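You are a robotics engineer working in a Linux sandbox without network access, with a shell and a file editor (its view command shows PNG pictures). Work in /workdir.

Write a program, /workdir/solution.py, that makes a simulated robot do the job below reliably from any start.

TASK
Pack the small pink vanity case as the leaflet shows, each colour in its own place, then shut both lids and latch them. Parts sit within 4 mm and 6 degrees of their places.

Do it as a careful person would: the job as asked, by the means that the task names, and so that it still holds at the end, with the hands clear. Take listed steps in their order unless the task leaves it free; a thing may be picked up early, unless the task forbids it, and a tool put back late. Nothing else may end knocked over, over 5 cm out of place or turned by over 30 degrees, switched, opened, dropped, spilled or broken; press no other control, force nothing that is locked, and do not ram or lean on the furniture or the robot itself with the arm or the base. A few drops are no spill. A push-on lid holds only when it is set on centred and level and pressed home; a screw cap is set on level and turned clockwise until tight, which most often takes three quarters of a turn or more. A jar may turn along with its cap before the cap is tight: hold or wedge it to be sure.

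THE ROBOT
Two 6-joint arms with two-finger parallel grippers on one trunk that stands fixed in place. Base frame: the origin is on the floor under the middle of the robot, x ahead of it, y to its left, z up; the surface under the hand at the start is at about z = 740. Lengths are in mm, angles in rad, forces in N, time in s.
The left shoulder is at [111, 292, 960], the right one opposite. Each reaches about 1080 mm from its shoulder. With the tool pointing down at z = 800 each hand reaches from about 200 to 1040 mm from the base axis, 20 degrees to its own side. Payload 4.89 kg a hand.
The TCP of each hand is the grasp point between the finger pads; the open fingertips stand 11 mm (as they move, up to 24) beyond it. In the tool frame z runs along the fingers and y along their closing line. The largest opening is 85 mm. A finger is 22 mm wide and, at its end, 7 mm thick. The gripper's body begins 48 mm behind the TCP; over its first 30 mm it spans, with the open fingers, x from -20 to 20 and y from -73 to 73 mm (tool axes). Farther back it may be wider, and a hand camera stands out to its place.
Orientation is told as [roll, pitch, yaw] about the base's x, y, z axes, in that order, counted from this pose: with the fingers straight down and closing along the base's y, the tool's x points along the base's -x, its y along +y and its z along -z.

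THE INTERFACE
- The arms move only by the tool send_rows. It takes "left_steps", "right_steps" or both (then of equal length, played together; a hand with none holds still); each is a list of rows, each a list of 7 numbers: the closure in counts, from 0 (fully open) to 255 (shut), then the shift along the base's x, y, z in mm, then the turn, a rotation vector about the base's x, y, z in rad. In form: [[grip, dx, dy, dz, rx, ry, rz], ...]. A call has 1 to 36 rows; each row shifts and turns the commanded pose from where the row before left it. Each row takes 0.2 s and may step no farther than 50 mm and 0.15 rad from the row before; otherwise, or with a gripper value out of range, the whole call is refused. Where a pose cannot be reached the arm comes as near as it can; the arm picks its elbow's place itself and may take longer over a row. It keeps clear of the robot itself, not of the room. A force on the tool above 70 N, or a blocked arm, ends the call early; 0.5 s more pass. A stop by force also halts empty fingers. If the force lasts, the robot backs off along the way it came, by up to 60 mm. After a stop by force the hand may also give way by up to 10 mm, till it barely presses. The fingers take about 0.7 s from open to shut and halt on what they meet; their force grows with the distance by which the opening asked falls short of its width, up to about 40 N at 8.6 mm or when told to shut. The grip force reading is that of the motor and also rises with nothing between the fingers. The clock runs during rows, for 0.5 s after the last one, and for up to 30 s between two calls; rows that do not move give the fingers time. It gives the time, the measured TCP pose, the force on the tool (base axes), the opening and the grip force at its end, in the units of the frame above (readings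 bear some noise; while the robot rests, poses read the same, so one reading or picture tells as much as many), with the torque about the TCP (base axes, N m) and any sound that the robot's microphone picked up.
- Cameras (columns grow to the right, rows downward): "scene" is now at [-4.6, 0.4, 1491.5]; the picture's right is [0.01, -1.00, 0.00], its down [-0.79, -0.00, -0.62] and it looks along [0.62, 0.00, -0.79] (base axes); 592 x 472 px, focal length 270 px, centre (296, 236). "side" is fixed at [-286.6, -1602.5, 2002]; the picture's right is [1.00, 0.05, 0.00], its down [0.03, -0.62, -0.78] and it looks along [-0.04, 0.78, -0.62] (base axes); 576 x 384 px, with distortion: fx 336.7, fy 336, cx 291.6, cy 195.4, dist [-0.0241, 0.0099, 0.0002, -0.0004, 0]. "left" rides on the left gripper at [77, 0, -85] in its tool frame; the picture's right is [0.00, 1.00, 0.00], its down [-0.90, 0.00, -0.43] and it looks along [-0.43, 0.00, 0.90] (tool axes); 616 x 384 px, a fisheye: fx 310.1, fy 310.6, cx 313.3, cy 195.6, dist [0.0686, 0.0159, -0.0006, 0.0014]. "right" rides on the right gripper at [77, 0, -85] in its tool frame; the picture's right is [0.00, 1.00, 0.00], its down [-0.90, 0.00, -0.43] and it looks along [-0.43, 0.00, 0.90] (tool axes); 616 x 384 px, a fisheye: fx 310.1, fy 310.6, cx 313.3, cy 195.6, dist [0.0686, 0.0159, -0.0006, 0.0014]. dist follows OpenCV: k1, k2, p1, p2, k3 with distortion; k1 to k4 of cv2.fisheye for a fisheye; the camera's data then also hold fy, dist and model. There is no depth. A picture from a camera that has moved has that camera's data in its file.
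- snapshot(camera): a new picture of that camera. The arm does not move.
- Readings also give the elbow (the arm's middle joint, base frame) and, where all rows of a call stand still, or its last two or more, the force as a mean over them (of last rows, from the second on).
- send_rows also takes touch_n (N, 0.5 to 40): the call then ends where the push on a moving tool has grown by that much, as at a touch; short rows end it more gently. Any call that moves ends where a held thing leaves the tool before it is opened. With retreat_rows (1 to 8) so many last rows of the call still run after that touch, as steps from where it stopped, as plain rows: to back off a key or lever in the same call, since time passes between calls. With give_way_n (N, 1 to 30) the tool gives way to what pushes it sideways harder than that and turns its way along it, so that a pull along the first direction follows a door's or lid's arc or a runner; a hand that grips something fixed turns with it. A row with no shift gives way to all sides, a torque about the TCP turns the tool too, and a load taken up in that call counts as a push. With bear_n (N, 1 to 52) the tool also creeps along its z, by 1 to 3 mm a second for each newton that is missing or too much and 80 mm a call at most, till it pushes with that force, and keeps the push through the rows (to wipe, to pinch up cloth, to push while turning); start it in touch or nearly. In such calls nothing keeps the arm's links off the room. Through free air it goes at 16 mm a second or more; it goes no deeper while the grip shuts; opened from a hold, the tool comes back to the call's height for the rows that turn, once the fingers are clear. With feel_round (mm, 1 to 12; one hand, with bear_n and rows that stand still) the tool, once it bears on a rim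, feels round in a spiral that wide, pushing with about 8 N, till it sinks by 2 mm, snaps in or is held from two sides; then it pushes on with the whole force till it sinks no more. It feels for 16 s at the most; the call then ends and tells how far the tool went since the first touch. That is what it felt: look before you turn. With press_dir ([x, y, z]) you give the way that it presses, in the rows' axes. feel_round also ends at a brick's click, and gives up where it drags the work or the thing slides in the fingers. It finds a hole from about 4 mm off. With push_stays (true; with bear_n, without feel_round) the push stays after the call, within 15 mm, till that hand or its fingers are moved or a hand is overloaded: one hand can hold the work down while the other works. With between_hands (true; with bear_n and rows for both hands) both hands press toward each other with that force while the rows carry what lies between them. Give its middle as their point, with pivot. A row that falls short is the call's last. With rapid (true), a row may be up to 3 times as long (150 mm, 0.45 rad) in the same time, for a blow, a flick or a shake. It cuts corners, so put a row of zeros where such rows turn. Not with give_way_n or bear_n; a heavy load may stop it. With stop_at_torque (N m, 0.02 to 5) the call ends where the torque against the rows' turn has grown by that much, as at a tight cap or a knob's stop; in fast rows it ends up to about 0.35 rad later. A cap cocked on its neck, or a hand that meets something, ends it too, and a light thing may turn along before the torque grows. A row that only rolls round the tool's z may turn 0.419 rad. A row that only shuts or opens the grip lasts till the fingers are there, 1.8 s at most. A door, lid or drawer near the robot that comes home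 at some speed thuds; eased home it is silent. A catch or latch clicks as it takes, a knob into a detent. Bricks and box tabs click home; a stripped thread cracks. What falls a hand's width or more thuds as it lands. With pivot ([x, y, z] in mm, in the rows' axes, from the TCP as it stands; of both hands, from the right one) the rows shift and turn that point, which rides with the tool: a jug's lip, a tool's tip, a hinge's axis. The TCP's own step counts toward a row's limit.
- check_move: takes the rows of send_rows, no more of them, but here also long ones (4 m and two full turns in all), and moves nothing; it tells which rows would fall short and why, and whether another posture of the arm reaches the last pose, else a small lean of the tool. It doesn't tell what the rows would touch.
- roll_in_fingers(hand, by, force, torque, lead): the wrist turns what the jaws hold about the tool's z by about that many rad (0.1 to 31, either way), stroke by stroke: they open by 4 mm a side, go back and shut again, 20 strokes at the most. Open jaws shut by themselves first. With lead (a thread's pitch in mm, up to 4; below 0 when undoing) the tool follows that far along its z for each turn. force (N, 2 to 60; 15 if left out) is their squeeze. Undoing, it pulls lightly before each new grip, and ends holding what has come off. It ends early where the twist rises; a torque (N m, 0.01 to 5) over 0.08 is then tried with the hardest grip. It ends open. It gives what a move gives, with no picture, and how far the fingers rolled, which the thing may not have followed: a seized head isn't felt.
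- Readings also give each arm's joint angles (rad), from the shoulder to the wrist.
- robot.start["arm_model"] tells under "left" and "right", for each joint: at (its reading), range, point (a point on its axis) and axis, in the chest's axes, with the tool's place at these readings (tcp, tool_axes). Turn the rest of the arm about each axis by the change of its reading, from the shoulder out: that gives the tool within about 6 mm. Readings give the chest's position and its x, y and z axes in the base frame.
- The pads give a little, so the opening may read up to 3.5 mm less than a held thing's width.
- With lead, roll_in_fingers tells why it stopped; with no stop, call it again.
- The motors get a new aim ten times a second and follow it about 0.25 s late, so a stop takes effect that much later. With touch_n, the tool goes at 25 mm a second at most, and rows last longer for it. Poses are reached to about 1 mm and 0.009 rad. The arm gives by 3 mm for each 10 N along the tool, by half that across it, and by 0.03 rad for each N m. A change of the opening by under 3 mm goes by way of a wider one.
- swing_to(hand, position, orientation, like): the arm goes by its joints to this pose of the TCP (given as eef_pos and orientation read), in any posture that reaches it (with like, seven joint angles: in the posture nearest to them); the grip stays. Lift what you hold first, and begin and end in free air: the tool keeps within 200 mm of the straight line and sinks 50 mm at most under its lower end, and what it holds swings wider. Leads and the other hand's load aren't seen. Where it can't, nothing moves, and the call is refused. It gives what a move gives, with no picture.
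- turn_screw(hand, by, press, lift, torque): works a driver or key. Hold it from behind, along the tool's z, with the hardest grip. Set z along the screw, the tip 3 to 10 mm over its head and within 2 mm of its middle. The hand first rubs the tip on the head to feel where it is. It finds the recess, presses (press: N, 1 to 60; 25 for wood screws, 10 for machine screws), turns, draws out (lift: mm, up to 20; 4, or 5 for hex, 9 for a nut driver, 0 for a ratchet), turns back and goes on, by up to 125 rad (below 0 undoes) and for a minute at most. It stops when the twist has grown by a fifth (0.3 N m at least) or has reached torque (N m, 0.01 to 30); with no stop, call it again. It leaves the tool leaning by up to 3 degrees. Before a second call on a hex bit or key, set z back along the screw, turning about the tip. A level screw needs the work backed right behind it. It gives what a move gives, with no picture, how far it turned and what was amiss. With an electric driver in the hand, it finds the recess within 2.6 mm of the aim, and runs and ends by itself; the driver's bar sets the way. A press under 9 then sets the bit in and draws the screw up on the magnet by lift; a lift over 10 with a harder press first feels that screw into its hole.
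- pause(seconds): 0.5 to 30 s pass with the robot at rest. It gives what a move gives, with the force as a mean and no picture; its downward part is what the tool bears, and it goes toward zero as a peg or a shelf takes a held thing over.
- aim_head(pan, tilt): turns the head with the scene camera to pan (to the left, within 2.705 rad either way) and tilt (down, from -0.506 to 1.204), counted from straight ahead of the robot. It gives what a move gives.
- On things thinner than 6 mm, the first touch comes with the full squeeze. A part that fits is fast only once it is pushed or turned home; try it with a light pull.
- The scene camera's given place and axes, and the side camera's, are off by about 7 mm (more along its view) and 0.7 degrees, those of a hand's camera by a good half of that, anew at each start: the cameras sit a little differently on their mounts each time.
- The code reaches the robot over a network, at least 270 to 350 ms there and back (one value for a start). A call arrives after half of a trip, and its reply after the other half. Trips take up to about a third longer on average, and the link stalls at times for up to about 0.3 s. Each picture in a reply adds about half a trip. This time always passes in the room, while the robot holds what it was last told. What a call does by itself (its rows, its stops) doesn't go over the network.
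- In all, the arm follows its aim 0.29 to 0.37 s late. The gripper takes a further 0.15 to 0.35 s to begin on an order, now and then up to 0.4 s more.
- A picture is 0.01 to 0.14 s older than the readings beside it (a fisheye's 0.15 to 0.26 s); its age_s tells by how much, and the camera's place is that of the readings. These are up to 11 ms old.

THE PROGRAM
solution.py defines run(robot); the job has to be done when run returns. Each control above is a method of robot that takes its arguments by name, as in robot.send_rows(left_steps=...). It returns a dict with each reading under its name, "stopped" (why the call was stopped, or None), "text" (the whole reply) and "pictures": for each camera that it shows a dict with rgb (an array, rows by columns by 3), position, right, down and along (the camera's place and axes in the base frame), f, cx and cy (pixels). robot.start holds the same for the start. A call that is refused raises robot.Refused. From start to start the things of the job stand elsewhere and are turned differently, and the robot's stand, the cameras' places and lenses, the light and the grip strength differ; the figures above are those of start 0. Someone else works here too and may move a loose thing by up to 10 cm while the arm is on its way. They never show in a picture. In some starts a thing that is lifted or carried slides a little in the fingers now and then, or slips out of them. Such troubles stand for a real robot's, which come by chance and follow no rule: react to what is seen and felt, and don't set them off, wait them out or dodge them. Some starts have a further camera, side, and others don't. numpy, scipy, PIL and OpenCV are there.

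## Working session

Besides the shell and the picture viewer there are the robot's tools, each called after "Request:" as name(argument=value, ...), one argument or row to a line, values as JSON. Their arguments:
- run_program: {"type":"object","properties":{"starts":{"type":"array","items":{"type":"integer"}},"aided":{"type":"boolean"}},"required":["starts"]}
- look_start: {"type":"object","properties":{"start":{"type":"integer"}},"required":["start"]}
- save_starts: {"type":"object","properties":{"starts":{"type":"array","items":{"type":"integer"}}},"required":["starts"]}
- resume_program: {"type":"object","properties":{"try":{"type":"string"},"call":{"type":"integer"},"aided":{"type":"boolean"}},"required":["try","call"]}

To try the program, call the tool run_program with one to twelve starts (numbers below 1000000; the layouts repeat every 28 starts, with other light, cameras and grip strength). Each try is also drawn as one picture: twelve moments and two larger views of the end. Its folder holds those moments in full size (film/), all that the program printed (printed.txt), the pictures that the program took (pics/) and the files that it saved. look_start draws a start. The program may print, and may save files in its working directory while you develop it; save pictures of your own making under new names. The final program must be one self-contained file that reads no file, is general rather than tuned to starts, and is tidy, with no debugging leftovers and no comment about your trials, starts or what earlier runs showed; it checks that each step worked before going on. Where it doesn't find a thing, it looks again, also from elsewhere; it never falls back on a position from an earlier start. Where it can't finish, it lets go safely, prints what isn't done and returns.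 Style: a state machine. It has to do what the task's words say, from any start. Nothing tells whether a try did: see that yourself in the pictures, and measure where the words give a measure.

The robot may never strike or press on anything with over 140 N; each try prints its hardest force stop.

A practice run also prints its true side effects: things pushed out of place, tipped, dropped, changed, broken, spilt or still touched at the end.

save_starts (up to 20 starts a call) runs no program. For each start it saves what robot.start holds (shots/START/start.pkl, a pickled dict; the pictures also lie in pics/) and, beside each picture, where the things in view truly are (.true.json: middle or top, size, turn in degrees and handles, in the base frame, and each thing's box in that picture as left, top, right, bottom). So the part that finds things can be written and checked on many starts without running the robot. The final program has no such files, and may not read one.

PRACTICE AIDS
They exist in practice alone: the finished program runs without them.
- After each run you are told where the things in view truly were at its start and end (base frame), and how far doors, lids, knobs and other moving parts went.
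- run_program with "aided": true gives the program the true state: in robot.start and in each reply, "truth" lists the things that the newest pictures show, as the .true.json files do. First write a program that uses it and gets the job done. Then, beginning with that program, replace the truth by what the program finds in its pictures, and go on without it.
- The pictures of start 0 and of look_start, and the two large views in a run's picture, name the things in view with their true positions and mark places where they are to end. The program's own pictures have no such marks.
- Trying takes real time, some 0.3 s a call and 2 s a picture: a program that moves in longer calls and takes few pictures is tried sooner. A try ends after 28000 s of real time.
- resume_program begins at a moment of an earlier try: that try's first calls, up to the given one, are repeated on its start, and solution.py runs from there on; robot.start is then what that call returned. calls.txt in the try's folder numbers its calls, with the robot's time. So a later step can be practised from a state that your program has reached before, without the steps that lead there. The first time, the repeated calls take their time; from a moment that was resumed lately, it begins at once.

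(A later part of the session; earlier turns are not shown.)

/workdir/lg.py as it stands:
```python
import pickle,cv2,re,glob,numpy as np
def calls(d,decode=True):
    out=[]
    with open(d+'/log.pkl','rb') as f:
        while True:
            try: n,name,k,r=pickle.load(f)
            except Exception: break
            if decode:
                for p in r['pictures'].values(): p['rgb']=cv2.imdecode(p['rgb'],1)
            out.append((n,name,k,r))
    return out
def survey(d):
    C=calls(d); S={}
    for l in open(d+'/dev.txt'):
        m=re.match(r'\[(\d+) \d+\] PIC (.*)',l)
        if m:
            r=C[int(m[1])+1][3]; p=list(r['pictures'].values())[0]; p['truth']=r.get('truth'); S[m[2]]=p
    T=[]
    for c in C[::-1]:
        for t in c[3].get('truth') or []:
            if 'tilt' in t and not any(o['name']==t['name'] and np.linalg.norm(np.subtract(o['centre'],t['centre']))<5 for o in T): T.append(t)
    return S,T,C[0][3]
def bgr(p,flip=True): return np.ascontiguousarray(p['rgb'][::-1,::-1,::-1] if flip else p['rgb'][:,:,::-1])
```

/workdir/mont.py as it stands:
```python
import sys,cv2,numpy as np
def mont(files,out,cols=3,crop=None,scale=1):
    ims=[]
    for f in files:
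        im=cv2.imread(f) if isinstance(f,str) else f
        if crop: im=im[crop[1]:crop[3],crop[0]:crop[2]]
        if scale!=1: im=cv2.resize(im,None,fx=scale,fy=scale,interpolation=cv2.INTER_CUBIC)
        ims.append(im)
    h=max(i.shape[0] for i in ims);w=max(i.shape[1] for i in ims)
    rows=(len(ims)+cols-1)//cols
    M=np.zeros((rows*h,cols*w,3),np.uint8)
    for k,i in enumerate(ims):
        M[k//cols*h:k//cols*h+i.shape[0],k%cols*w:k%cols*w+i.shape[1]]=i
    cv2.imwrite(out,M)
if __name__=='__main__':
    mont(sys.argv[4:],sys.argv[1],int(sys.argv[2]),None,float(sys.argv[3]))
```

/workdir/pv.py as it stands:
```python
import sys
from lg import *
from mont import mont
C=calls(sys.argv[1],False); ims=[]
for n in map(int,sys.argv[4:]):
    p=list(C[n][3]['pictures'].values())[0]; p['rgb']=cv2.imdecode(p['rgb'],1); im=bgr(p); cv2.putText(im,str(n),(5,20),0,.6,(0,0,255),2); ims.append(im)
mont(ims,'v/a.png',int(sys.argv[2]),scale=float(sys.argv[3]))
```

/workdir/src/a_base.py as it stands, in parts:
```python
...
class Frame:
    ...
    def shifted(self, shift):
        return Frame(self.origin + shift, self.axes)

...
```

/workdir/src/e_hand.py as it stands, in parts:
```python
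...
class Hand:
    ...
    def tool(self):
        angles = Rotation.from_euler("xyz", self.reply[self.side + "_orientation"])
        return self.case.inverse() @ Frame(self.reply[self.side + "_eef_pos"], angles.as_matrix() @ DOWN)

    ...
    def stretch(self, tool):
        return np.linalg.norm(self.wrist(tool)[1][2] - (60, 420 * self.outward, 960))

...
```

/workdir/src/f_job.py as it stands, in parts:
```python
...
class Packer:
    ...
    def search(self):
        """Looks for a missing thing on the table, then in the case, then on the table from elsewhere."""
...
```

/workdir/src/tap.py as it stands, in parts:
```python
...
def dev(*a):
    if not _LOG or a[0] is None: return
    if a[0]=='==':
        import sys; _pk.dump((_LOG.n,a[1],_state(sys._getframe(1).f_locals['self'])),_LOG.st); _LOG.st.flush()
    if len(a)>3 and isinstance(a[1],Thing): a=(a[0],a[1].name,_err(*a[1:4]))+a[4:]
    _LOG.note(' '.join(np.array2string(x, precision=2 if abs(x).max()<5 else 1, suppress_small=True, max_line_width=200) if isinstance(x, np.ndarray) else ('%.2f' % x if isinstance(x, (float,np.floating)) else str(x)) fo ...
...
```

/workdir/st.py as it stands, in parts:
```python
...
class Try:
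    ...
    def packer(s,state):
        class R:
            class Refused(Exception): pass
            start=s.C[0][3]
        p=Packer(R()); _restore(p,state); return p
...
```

```bash
cd /workdir && cat > ms.py <<'E'
import sys
from lg import calls
import numpy as np
from scipy.spatial.transform import Rotation as R
d,side=sys.argv[1:3]; a,b=map(int,sys.argv[3].split('-'))
C=calls(d,False); pos=np.array(C[0][3][side+'_eef_pos']); rot=R.from_euler('xyz',C[0][3][side+'_orientation'])
np.set_printoptions(suppress=True,linewidth=200)
for c in C[1:]:
    if side+'_steps' in c[2] and c[1]=='send_rows':
        r=np.array(c[2][side+'_steps']); pos=pos+np.round(r[:,1:4],1).sum(0)
        for v in np.round(r[:,4:],4): rot=R.from_rotvec(v)*rot
        m=R.from_euler('xyz',c[3][side+'_orientation']); p=np.array(c[3][side+'_eef_pos'])
        if a<=c[0]<=b: print(c[0],len(r),'cmd',np.round(r[:,1:4].sum(0),1),'at',p,np.round(np.array(c[3][side+'_orientation'])*1000),'miss',np.round(p-pos,1),np.round((m*rot.inv()).as_rotvec()*1000),'F',c[3][side+'_ft_force'],c[3][side+'_moment'],'STOP' if c[3]['stopped'] else '')
        if c[3]['stopped']: pos=p; rot=m
E
python ms.py runs/018_start47 right 53-134
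```

```text
53 4 cmd [-1.7 -2.4  6. ] at [ 433.  -108.6  933.4] [ -4. -87. 977.] miss [-0.3  0.4 -0.6] [-5. -2.  3.] F [0.5, -0.4, 0.3] [0.04, 0.0, 0.01] 
57 8 cmd [  4.4  -2.  -43.9] at [ 438.4 -110.4  890.3] [  -2.  -92. 1278.] miss [0.7 0.6 0.3] [ 1. -3.  3.] F [-0.3, -0.2, -0.4] [-0.02, 0.01, 0.03] 
58 8 cmd [ 4.7 -0.7  0. ] at [ 442.8 -111.8  890.4] [  -4.  -93. 1572.] miss [ 0.3 -0.   0.4] [ 3. -5. -4.] F [-0.4, 0.1, -1.0] [-0.01, -0.01, -0.01] 
59 2 cmd [-0.4  0.1 -0.6] at [ 442.8 -111.7  888.9] [  -4.  -93. 1572.] miss [ 0.7  0.1 -0.5] [ 3. -5. -4.] F [0.6, 0.7, 0.1] [0.03, -0.02, 0.01] 
60 31 cmd [  0.   0. -76.] at [ 442.6 -111.8  826.3] [  -4.  -93. 1572.] miss [ 0.5 -0.  14.4] [ 3. -5. -4.] F [0.5, 0.1, 0.0] [-0.05, 0.0, -0.07] STOP
61 1 cmd [0. 0. 0.] at [ 441.6 -111.9  826.5] [  -3.  -92. 1581.] miss [-1.  -0.1  0.2] [-1.  1.  9.] F [-0.5, -1.2, 0.4] [0.01, 0.02, -0.02] 
62 7 cmd [ 0.  0. 30.] at [ 443.  -112.2  856.2] [  -3.  -92. 1581.] miss [ 0.4 -0.4 -0.2] [-1.  1.  9.] F [0.8, 0.0, -0.3] [0.01, 0.02, 0.03] 
63 4 cmd [ 0.   0.  60.2] at [ 442.  -112.2  916.9] [  -3.  -92. 1581.] miss [-0.6 -0.4  0.3] [-1.  1.  9.] F [-0.1, 0.2, 0.2] [-0.01, -0.02, 0.0] 
64 1 cmd [0. 0. 0.] at [ 442.1 -112.2  916.8] [  -3.  -92. 1581.] miss [-0.5 -0.4  0.2] [-1.  1.  9.] F [0.1, -0.6, 0.1] [-0.02, -0.01, 0.01] 
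66 31 cmd [ 155.5 -289.3  -43.3] at [ 597.5 -400.2  873.4] [  -18.    -2. -1562.] miss [-0.9  0.4  0.1] [ 7. -7.  7.] F [-0.9, -0.6, 0.1] [0.03, 0.02, -0.03] 
69 14 cmd [ -1.4  -0.5 -65.3] at [ 596.9 -400.3  806.3] [  -19.    -2. -1562.] miss [-0.3  0.3 -1.2] [ 7. -6.  7.] F [-0.6, 1.8, -0.2] [0.03, 0.05, 0.0] 
70 1 cmd [0. 0. 0.] at [ 596.6 -400.3  806.2] [  -21.    -1. -1566.] miss [-0.6  0.3 -1.3] [ 8. -4.  3.] F [-1.5, 0.5, -0.1] [0.02, 0.12, -0.11] 
71 8 cmd [ 0.   0.  95.6] at [ 596.8 -401.1  903.7] [  -19.    -2. -1562.] miss [-0.4 -0.5  0.6] [ 7. -6.  7.] F [-1.2, 0.1, 0.1] [0.03, -0.04, 0.01] 
72 29 cmd [-80.5 292.7  21.8] at [ 514.5 -106.9  924.1] [   3.    7. 1154.] miss [-1.5  0.5 -0.9] [2. 3. 5.] F [0.4, -0.9, -0.1] [0.01, -0.04, -0.01] 
76 7 cmd [  1.7  -1.2 -43. ] at [ 516.2 -109.1  881.5] [   3.    7. 1281.] miss [-1.5 -0.5 -0.4] [1. 3. 6.] F [0.3, 0.8, -0.9] [0.02, -0.01, 0.01] 
77 8 cmd [ 4.7 -0.7  0. ] at [ 521.5 -110.2  881.2] [   2.   16. 1580.] miss [-1.  -0.8 -0.7] [-9.  2.  5.] F [0.7, -3.1, 0.0] [-0.06, 0.0, -0.09] 
78 3 cmd [ 0.9 -0.   0.9] at [ 522.7 -110.   881.2] [   5.   16. 1585.] miss [-0.7 -0.6 -1.6] [-9.  5. 10.] F [-1.3, -3.4, 0.5] [-0.09, -0.02, 0.06] 
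79 2 cmd [-0.3 -0.8  0. ] at [ 522.5 -110.5  881.9] [   4.   14. 1581.] miss [-0.5 -0.3 -0.9] [-7.  4.  6.] F [-0.3, -0.2, 0.2] [-0.02, 0.02, 0.03] 
80 31 cmd [  0.   0. -76.] at [ 523.4 -110.4  865.6] [   3.   17. 1580.] miss [ 0.4 -0.2 60.3] [-10.   3.   5.] F [1.1, -2.9, -1.1] [-0.18, -0.05, -0.09] STOP
81 5 cmd [ 0.   0.  16.7] at [ 522.6 -110.2  882.7] [   5.   19. 1580.] miss [-0.8  0.2  0.4] [-2.  2. -0.] F [-0.7, -2.1, -1.0] [-0.18, 0.01, -0.02] 
82 7 cmd [-7.4  1.  44. ] at [ 514.5 -109.9  928.1] [   4.    3. 1154.] miss [-1.5 -0.3  2. ] [6. 2. 4.] F [-0.9, 0.0, 0.2] [-0.04, 0.01, 0.01] 
86 7 cmd [  1.7  -1.1 -43.2] at [ 516.1 -111.2  883.1] [   4.    5. 1278.] miss [-1.6 -0.5  0.3] [3. 3. 2.] F [0.0, -0.2, -0.3] [-0.02, 0.01, 0.03] 
87 8 cmd [ 4.8 -0.7  0. ] at [ 522.4 -111.7  883.1] [   3.   -3. 1579.] miss [-0.1 -0.2  0.3] [10.  3.  3.] F [0.0, 0.0, 0.8] [-0.02, -0.02, 0.01] 
88 31 cmd [  0.   0. -76.] at [ 521.4 -110.8  865.9] [   1.   -3. 1578.] miss [-1.1  0.7 60.6] [10.  1.  2.] F [0.6, -0.4, 0.2] [0.0, -0.03, -0.03] STOP
89 5 cmd [ 0.   0.  17.2] at [ 521.3 -111.8  882.3] [   1.   -3. 1579.] miss [-0.1 -1.  -0.8] [ 0. -0.  1.] F [0.3, 1.0, -0.2] [0.02, 0.03, 0.01] 
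90 7 cmd [-5.6  1.  44. ] at [ 516.9 -110.1  926.5] [   0.   12. 1152.] miss [ 1.  -0.5 -0.7] [-4.  2.  2.] F [0.4, 0.0, -0.2] [-0.01, -0.01, 0.06] 
94 7 cmd [  3.2  -1.1 -43.7] at [ 519.9 -110.9  882.6] [   0.   14. 1276.] miss [ 0.8 -0.2 -0.9] [-7.  2. -0.] F [0.0, -0.3, 0.1] [-0.01, 0.03, -0.01] 
95 8 cmd [ 4.9 -0.3  0. ] at [ 523.5 -112.   883. ] [   2.   12. 1574.] miss [-0.4 -1.3 -0.5] [-5.  2. -2.] F [1.1, 0.9, -1.3] [0.01, 0.04, -0.04] 
96 2 cmd [0.3 0.7 0.3] at [ 523.8 -111.   883.9] [   2.   14. 1574.] miss [-0.5 -1.1  0. ] [-7.  2. -2.] F [-0.2, -0.3, -0.6] [-0.02, -0.01, 0.0] 
97 31 cmd [  0.   0. -76.] at [ 523.8 -110.6  852.6] [   3.   14. 1573.] miss [-0.5 -0.7 46.2] [-7.  3. -3.] F [-1.0, 0.2, -1.5] [0.01, 0.02, -0.04] STOP
98 6 cmd [ 0.   0.  30.8] at [ 523.9 -110.   883. ] [   2.   21. 1574.] miss [ 0.1  0.6 -0.4] [-7. -1.  1.] F [-0.1, -2.0, -1.0] [-0.2, 0.01, 0.0] 
99 7 cmd [-8.   0.8 44. ] at [ 517.4 -109.8  926.7] [  -2.    0. 1154.] miss [ 1.7  0.  -0.7] [ 6. -5.  4.] F [0.1, -0.6, 0.6] [-0.03, -0.01, 0.03] 
103 7 cmd [  2.9   0.1 -43.7] at [ 519.7 -108.4  885. ] [  -2.    2. 1276.] miss [1.2 1.3 1.3] [ 4. -3. -0.] F [-0.9, 0.1, 0.0] [0.01, 0.02, 0.01] 
104 8 cmd [ 4.5 -0.5  0. ] at [ 522.6 -110.6  883.3] [   0.    5. 1581.] miss [-0.7 -0.1 -0.4] [ 2. -0.  5.] F [-0.3, -0.6, 0.7] [0.03, -0.03, 0.0] 
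105 1 cmd [0.5 0.2 0.2] at [ 523.5 -110.8  884.4] [   0.    5. 1581.] miss [-0.3 -0.5  0.5] [ 2. -0.  5.] F [-0.6, -0.3, -1.7] [0.01, -0.01, -0.01] 
106 31 cmd [  0.   0. -76.] at [ 525.5 -110.5  865.4] [   0.    7. 1581.] miss [ 1.7 -0.2 59. ] [-0. -0.  5.] F [-0.1, 0.6, 0.0] [-0.05, 0.03, 0.02] STOP
107 5 cmd [ 0.   0.  18.2] at [ 524.5 -110.3  882.8] [   0.   12. 1581.] miss [-1.   0.2 -0.8] [-5. -0. -0.] F [-0.4, -2.4, -1.3] [-0.22, -0.02, 0.01] 
108 7 cmd [-9.7  0.6 44. ] at [ 514.5 -108.7  929.4] [  -3.    2. 1150.] miss [-1.4  1.1  1.6] [ 3. -5.  0.] F [-0.5, -0.1, -0.9] [0.01, 0.01, -0.02] 
112 7 cmd [  1.6   0.4 -44. ] at [ 515.9 -108.   884.1] [  -4.    4. 1276.] miss [-1.6  1.4  0.2] [ 2. -5.  0.] F [0.8, -0.4, -0.5] [-0.04, -0.02, 0.04] 
113 8 cmd [ 4.5 -0.9  0. ] at [ 521.3 -110.3  883.9] [  -3.    7. 1571.] miss [-1.  -0.1 -0. ] [-0. -3. -5.] F [0.2, -0.7, -0.9] [-0.01, 0.0, 0.01] 
114 31 cmd [  0.   0. -76.] at [ 522.2 -110.5  859.2] [  -7.   14. 1571.] miss [-0.1 -0.3 52.8] [-7. -7. -5.] F [3.0, -3.7, -2.0] [-0.17, -0.13, 0.0] STOP
115 5 cmd [ 0.   0.  24.5] at [ 521.3 -110.   884.8] [  -4.   14. 1571.] miss [-0.9  0.5  1.1] [-0.  3. -0.] F [-0.8, -2.4, -1.2] [-0.19, 0.0, -0.01] 
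116 7 cmd [-6.5  0.5 44. ] at [ 514.5 -109.6  929. ] [   7.    2. 1156.] miss [-1.2  0.5  1.3] [7. 5. 6.] F [-0.5, 0.7, -0.9] [-0.02, 0.0, -0.01] 
120 7 cmd [  0.7  -0.3 -43.8] at [ 515.  -109.9  886.6] [   0.    0. 1279.] miss [-1.4  0.5  2.7] [ 6. -2.  3.] F [0.5, 0.8, -0.6] [0.01, 0.0, -0.01] 
121 8 cmd [ 4.8 -1.1  0. ] at [ 520.2 -110.7  885.9] [   2.    2. 1581.] miss [-1.   0.5  2. ] [5. 2. 5.] F [0.7, -0.1, -0.1] [-0.03, 0.0, -0.02] 
122 4 cmd [ 0.9 -0.7 -1.5] at [ 521.1 -110.9  882.2] [   2.    2. 1579.] miss [-0.9  1.1 -0.1] [5. 2. 3.] F [-0.8, 0.2, -0.6] [-0.03, -0.04, 0.02] 
123 3 cmd [ 0.2 -0.6  1.1] at [ 521.1 -111.9  884.2] [   2.    0. 1579.] miss [-1.2  0.7  0.7] [7. 2. 3.] F [-0.1, 0.0, -0.9] [-0.01, 0.01, 0.02] 
124 31 cmd [  0.   0. -76.] at [ 521.9 -111.7  864.7] [   2.   -7. 1583.] miss [-0.4  0.9 58.7] [14.  2.  7.] F [-0.2, 0.5, 0.2] [0.02, -0.01, 0.02] STOP
125 5 cmd [ 0.   0.  19.2] at [ 521.7 -112.3  883.4] [   2.   -7. 1583.] miss [-0.2 -0.6 -0.5] [0. 0. 0.] F [-0.3, 0.3, -0.7] [-0.03, 0.0, -0.02] 
126 7 cmd [-6.2  1.7 44. ] at [ 514.7 -111.2  926.4] [   2.   14. 1148.] miss [-1.  -1.1 -1.3] [-6.  5. -2.] F [-0.1, -0.4, -1.1] [-0.01, -0.03, 0.05] 
130 7 cmd [  1.1  -1.4 -44.3] at [ 517.  -111.7  881.9] [   2.   14. 1274.] miss [ 0.2 -0.2 -1.5] [-7.  4. -2.] F [0.1, -0.3, -0.7] [0.04, -0.02, 0.01] 
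131 8 cmd [ 5.1 -0.9  0. ] at [ 520.3 -111.9  882.6] [   4.   16. 1569.] miss [-1.3  0.4 -0.8] [-9.  4. -7.] F [0.1, -0.9, 0.3] [0.0, -0.02, 0.03] 
132 3 cmd [1.2 0.1 0.8] at [ 521.5 -112.4  883.7] [   3.   11. 1569.] miss [-1.3 -0.1 -0.6] [-4.  3. -7.] F [-0.4, 3.1, -0.1] [0.13, 0.02, 0.01] 
133 2 cmd [-0.1  0.8  0. ] at [ 521.7 -111.5  883.5] [   4.   16. 1569.] miss [-1.1  0.  -0.8] [-9.  4. -7.] F [1.1, -0.2, -0.3] [-0.04, -0.01, 0.0] 
134 31 cmd [  0.   0. -76.] at [ 523.  -112.2  811.1] [   3.    9. 1569.] miss [ 0.2 -0.7  4.3] [-2.  3. -7.] F [0.1, -0.2, -1.0] [0.1, -0.01, -0.02] STOP
```

```bash
cd /workdir && awk -F'[][ ]' '$2>=240 && $2<=312' runs/018_start42/dev.txt | grep -v -e others -e STOP -e '==' | cut -c1-150; cat st.py
```

```text
[240 536] ends brown skin tint 0.61 0.16
[240 536] found brown skin tint at [ -7.6 514.9 758.7] ERR [ 0.4 -0.1  1.7] tilt 94.1/90 dyaw 0.0 0.61
[240 536] plan brown skin tint 0 6.28 0.40 3.46 44 [ 0.  0. 15.]
[240 536] cpu 2.0
[243 545] hover brown skin tint at [ -7.8 513.  752.3] ERR [ 0.2 -2.  -4.7] tilt 91.3/90 dyaw 0.0 0.73 [-0.3 -1.9 -6.4]
[245 556] grip 23.30 [2.4  0.74 1.53]
[251 570] fits [0.51 0.51 0.57] -59.15
[251 570] nominal brown skin tint at [-78.5 -39.3 903. ] ERR [ 0.5  0.7 -0. ] tilt 0.2/4 dyaw 0.0
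[251 570] held brown skin tint at [-78.1 -39.2 903.1] ERR [0.9 0.8 0.1] tilt 0.2/4 dyaw 0.0 [ 0.33  0.   -0.39] -0.09 23.30
[255 581] seat [0. 0. 0.] [ 0.3  0.2 13.3]
[260 585] fits [0.53 0.53 0.61] -61.73
[260 585] nominal brown skin tint at [-80.6 -40.6 902.6] ERR [1.4 1.4 0.6] tilt 0.2/4 dyaw 0.0
[260 585] held brown skin tint at [-80.9 -40.7 902.4] ERR [1.1 1.3 0.4] tilt 0.2/4 dyaw 0.0 [-0.14  0.    0.41] -0.19 23.30
[262 592] seat [0. 0. 0.] [ 0.5  0.3 12.9]
[266 599] seat [1.3 0.  0. ] [-0.   0.4 12.6]
[269 605] seat [0.65 1.13 0.  ] [ 0.4  0.3 12.8]
[274 613] seat [-0.65  1.13  0.  ] [ 0.  -0.4 13.1]
[279 622] seat [-1.3  0.   0. ] [ 0.2 -0.1 13.1]
[284 630] seat [-0.65 -1.13  0.  ] [ 0.1  0.7 13.2]
[287 636] seat [ 0.65 -1.13  0.  ] [ 0.6 -0.6 13.8]
[292 640] fits [0.47 0.47 0.57] -66.70
[292 640] nominal brown skin tint at [-80.9 -39.4 901.9] ERR [ 1.1  0.6 -0.1] tilt 0.2/5 dyaw 0.0
[292 640] held brown skin tint at [-82.8 -39.9 901.5] ERR [-0.8  0.1 -0.5] tilt 4.0/5 dyaw 0.0 [-1.4   0.    1.49] -66.70 23.30
[296 644] fits [0.6 0.6 0.6] 4.23
[296 644] nominal brown skin tint at [-82.1 -40.2 901.4] ERR [-1.1  0.8 -0.6] tilt 0.2/1 dyaw 0.0
[296 644] held brown skin tint at [-81.9 -40.2 901.7] ERR [-0.9  0.8 -0.3] tilt 0.2/1 dyaw 0.0 [ 0.02  0.   -0.34] 0.12 23.30
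[300 655] seat [2.8 0.  0. ] [-1.8  0.1 12.1]
[304 662] seat [1.98 1.98 0.  ] [-0.9 -0.2 12.8]
[309 671] seat [0.  2.8 0. ] [ 0.1  0.6 14.1]
[312 678] seat [-1.98  1.98  0.  ] [ 1.01 -0.52  0.06]
"""loads states of a try into the present source"""
import glob,sys,pickle,time,numpy as np
from lg import *
from mont import mont
np.set_printoptions(precision=2,suppress=True,linewidth=200)
for f in sorted(glob.glob('/workdir/src/[a-r]_*.py'))+['/workdir/src/tap.py']: exec(compile(open(f).read(),f,'exec'))
class Note:
    truth=None; n=0; lines=[]; verbose=False
    def note(s,t):
        s.lines.append(t)
        if s.verbose: print('    ',t)
_LOG=NOTE=Note(); ERR=_err
class Stop(Exception): pass
class Try:
    def __init__(s,d):
        s.C=calls(d,False); s.S=[]
        with open(d+'/states.pkl','rb') as f:
            while True:
                try: s.S.append(pickle.load(f))
                except Exception: break
    def pic(s,n):
        p=list(s.C[n][3]['pictures'].values())[0]; return dict(p,rgb=cv2.imdecode(p['rgb'],1))
    def packer(s,state):
        class R:
            class Refused(Exception): pass
            start=s.C[0][3]
        p=Packer(R()); _restore(p,state); return p
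    def view(s,p,n,lenient=True):
        """ColourView of picture call n"""
        h=getattr(p,s.C[n][2]['camera']); keep=h.reply
        h.reply=next(c[3] for c in s.C[n::-1] if h.side+'_opening' in c[3])
        v=ColourView(s.pic(n),h.mount,h.case,h.gain,h.fingers(),lenient); h.reply=keep
        NOTE.truth=(s.C[n][3].get('truth') or [])+((s.C[n-1][3].get('truth') or []) if s.C[n-1][3]['pictures'] else [])
        return v
def draw(v,pairs,scale=1):
    im=cv2.resize(v.rgb[:,:,::-1].astype(np.uint8),None,fx=scale,fy=scale,interpolation=cv2.INTER_CUBIC)
    for t,f in pairs:
        if f is None: continue
        for u in v.project(f.out(t.outline(v,f)[0])):
            if abs(u).max()<2000: cv2.circle(im,tuple(int(round(c)) for c in (u+.5)*scale-.5),0 if scale<2 else 1,(255,0,0),-1)
    return np.ascontiguousarray(im[::-1,::-1])
```

```bash
cd /workdir && python pv.py runs/018_start45 2 1 162 164 && awk -F'[][ ]' '$2<=2 || $2>=154 && $2<=155' runs/018_start45/dev.txt | cut -c1-150
```

```text
[0 0] == find_case 
[154 349] sits purple lip colour at [ 81.9 -20.2 787. ] ERR [-0.1 -0.2 -0. ] tilt 0.0/0 dyaw 0.0 0.59 [ 0.87  0.8  -0.  ] 1
[154 349] == choose purple lip colour
[154 349] plan orange lip colour NONE
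[154 349] == make_room orange lip colour
[154 349] plan orange lip colour NONE
[154 349] == search orange lip colour
```

View /workdir/v/a.png

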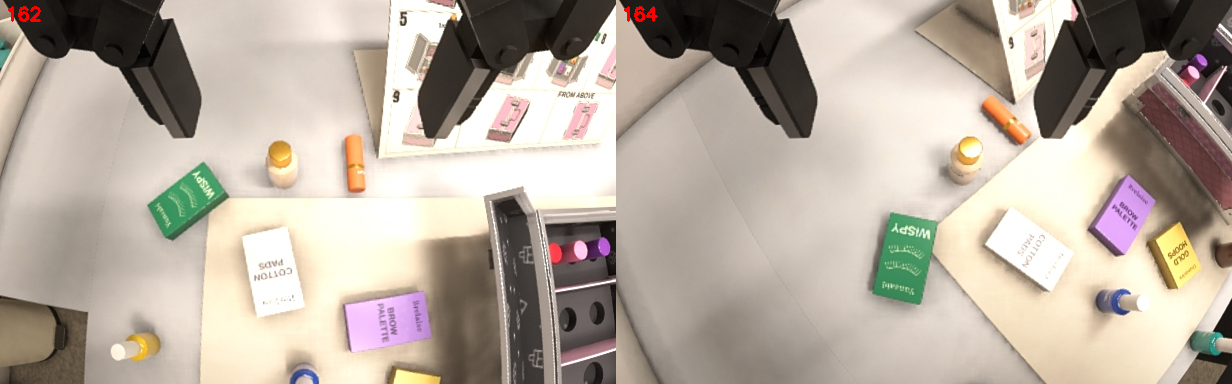

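```bash
cd /workdir && cat > ft.py <<'E'
import sys,glob,re,numpy as np
rows=[]
for d in sorted(sum([glob.glob('runs/%s*'%a) for a in sys.argv[1:]],[])):
    L=open(d+'/dev.txt').read().split('\n')
    for i,l in enumerate(L):
        m=re.search(r'fits \[(.*)\] (\S+)',l)
        if m:
            s=np.array(m[1].split(),float); n=re.search(r'nominal (.*?) at.*tilt ([\d.]+)/(\d+)',L[i+1])
            if n: rows.append((n[1].split()[-1],s[2]-s[0],s[2]-s[1],abs(float(m[2]))*.0573,float(n[2]),int(n[3]),s[0],d[5:],l.split()[0]))
for k in('divider','colour','lacquer','tint','tray','box'):
    R=[r for r in rows if r[0]==k and r[4]<20]; print(k,len(R))
    for t in sorted(set(r[5] for r in R)):
        Q=[r for r in R if r[5]==t]
        print('  true',t,len(Q),'angle',np.round(np.percentile([r[3] for r in Q],[0,50,90,100]),1),'gain',np.round(np.percentile([r[2] for r in Q],[0,50,90,100]),2))
E
python ft.py 017 018
```

```text
divider 20
  true 0 15 angle [0.1 0.8 1.8 2.1] gain [0.   0.01 0.01 0.46]
  true 1 4 angle [0.6 1.3 2.1 2.4] gain [-0.03  0.01  0.01  0.01]
  true 6 1 angle [5.2 5.2 5.2 5.2] gain [0.1 0.1 0.1 0.1]
colour 25
  true 0 9 angle [0.1 0.7 1.5 1.5] gain [-0.01  0.    0.02  0.03]
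  true 1 13 angle [0.1 0.8 1.5 2.3] gain [-0.01  0.01  0.03  0.03]
  true 2 3 angle [0.1 2.2 2.3 2.3] gain [0.   0.01 0.01 0.01]
lacquer 21
  true 0 12 angle [0.1 0.4 1.5 1.9] gain [-0.01  0.    0.01  0.01]
  true 1 7 angle [0.1 0.2 1.1 1.8] gain [-0.01  0.    0.01  0.01]
  true 2 1 angle [1.1 1.1 1.1 1.1] gain [0. 0. 0. 0.]
  true 3 1 angle [3. 3. 3. 3.] gain [-0.02 -0.02 -0.02 -0.02]
tint 15
  true 0 6 angle [0.  0.6 1.3 1.5] gain [-0.01  0.    0.    0.01]
  true 1 5 angle [0.2 1.4 1.6 1.7] gain [-0.03  0.    0.02  0.02]
  true 3 1 angle [1.4 1.4 1.4 1.4] gain [0.01 0.01 0.01 0.01]
  true 4 2 angle [3.4 3.5 3.5 3.5] gain [0.06 0.07 0.08 0.08]
  true 5 1 angle [3.8 3.8 3.8 3.8] gain [0.1 0.1 0.1 0.1]
tray 6
  true 0 5 angle [0.2 0.9 1.7 2.2] gain [-0.01 -0.01  0.04  0.06]
  true 1 1 angle [2.2 2.2 2.2 2.2] gain [-0.01 -0.01 -0.01 -0.01]
box 26
  true 0 11 angle [0.  0.5 0.8 0.9] gain [-0.01  0.    0.01  0.01]
  true 1 14 angle [0.  0.4 1.2 1.5] gain [-0.02  0.    0.02  0.03]
  true 2 1 angle [0.5 0.5 0.5 0.5] gain [0. 0. 0. 0.]
```

```bash
cd /workdir && cat > ms2.py <<'E'
import sys,glob
from lg import calls
import numpy as np
from scipy.spatial.transform import Rotation as R
np.set_printoptions(suppress=True,linewidth=200,precision=2)
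D=[]
for d in glob.glob('runs/018*')+glob.glob('runs/017*'):
  C=calls(d,False)
  for side in('left','right'):
    pos=np.array(C[0][3][side+'_eef_pos']); rot=R.from_euler('xyz',C[0][3][side+'_orientation']); last=None
    for c in C[1:]:
        if side+'_steps' in c[2] and c[1]=='send_rows':
            r=np.array(c[2][side+'_steps']); pos=pos+np.round(r[:,1:4],1).sum(0); tot=R.identity()
            for v in np.round(r[:,4:],4): tot=R.from_rotvec(v)*tot
            rot=tot*rot
            m=R.from_euler('xyz',c[3][side+'_orientation']); p=np.array(c[3][side+'_eef_pos'])
            miss=np.r_[p-pos,(m*rot.inv()).as_rotvec()*1000]
            if c[3]['stopped'] or 'out of' in c[3]['text']: pos=p; rot=m; last=None; continue
            if last is not None and np.linalg.norm(c[3][side+'_ft_force'])<2: D.append((np.linalg.norm(r[:,1:4].sum(0)),tot.magnitude()*1000,*(miss-last),*miss,*last))
            last=miss
D=np.array(D)
for a,b in((0,.05),(.05,1),(1,2),(2,5),(5,20),(20,80),(80,999)):
    s=D[(D[:,0]>=a)&(D[:,0]<b)]; print('shift',a,b,len(s),'change sd',s[:,2:5].std(0),'miss sd',s[:,8:11].std(0),'before',s[:,14:17].std(0))
for a,b in((0,.2),(.2,2),(2,5),(5,15),(15,50),(50,200),(200,9999)):
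    s=D[(D[:,1]>=a)&(D[:,1]<b)]
    if len(s): print('turn',a,b,len(s),'change sd',s[:,5:8].std(0),'miss sd',s[:,11:14].std(0),'before',s[:,17:20].std(0))
E
python ms2.py; python - <<'E'
from st import *
T=Try('runs/018_start45'); n,name,s=[x for x in T.S if x[0]==472][0]; p=T.packer(s); h=p.left
print(h.stretch(h.tool),h.stretch(h.aim),h.stretch(p.grasp.tool),h.stretch(p.grasp.tool.shifted(p.grasp.away)))
E
```

```text
shift 0 0.05 269 change sd [0.11 0.15 0.21] miss sd [0.61 0.67 0.63] before [0.61 0.67 0.64]
shift 0.05 1 110 change sd [0.48 0.52 0.47] miss sd [0.54 0.59 0.52] before [0.58 0.56 0.5 ]
shift 1 2 84 change sd [0.52 0.56 0.56] miss sd [0.77 0.61 0.66] before [0.77 0.7  0.75]
shift 2 5 33 change sd [0.61 0.53 0.63] miss sd [0.67 0.77 0.97] before [0.9  0.83 1.07]
shift 5 20 68 change sd [0.58 0.53 0.67] miss sd [0.58 0.6  0.62] before [0.66 0.76 0.86]
shift 20 80 465 change sd [0.65 0.64 0.7 ] miss sd [0.61 0.63 0.65] before [0.55 0.58 0.56]
shift 80 999 1032 change sd [0.79 0.75 0.85] miss sd [0.71 0.75 0.76] before [0.68 0.73 0.72]
turn 0 0.2 1124 change sd [0.84 1.02 1.04] miss sd [3.6  3.29 3.08] before [3.56 3.31 3.12]
turn 0.2 2 21 change sd [0.58 1.37 0.85] miss sd [2.98 2.84 2.92] before [2.91 2.84 3.1 ]
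turn 2 5 27 change sd [2.36 2.76 1.86] miss sd [2.92 4.52 3.61] before [2.81 2.94 4.  ]
turn 5 15 40 change sd [3.04 2.49 2.37] miss sd [3.92 2.72 2.91] before [3.13 2.32 2.08]
turn 15 50 24 change sd [2.82 3.4  2.81] miss sd [3.4  3.93 4.12] before [3.28 3.83 3.15]
turn 50 200 86 change sd [3.43 2.56 2.64] miss sd [3.71 3.16 3.07] before [3.79 3.44 3.21]
turn 200 9999 739 change sd [4.82 4.41 3.4 ] miss sd [4.   3.74 3.4 ] before [3.82 3.52 2.98]
148.85214317825452 189.06407319369626 170.8631385658601 144.7539438438601
```

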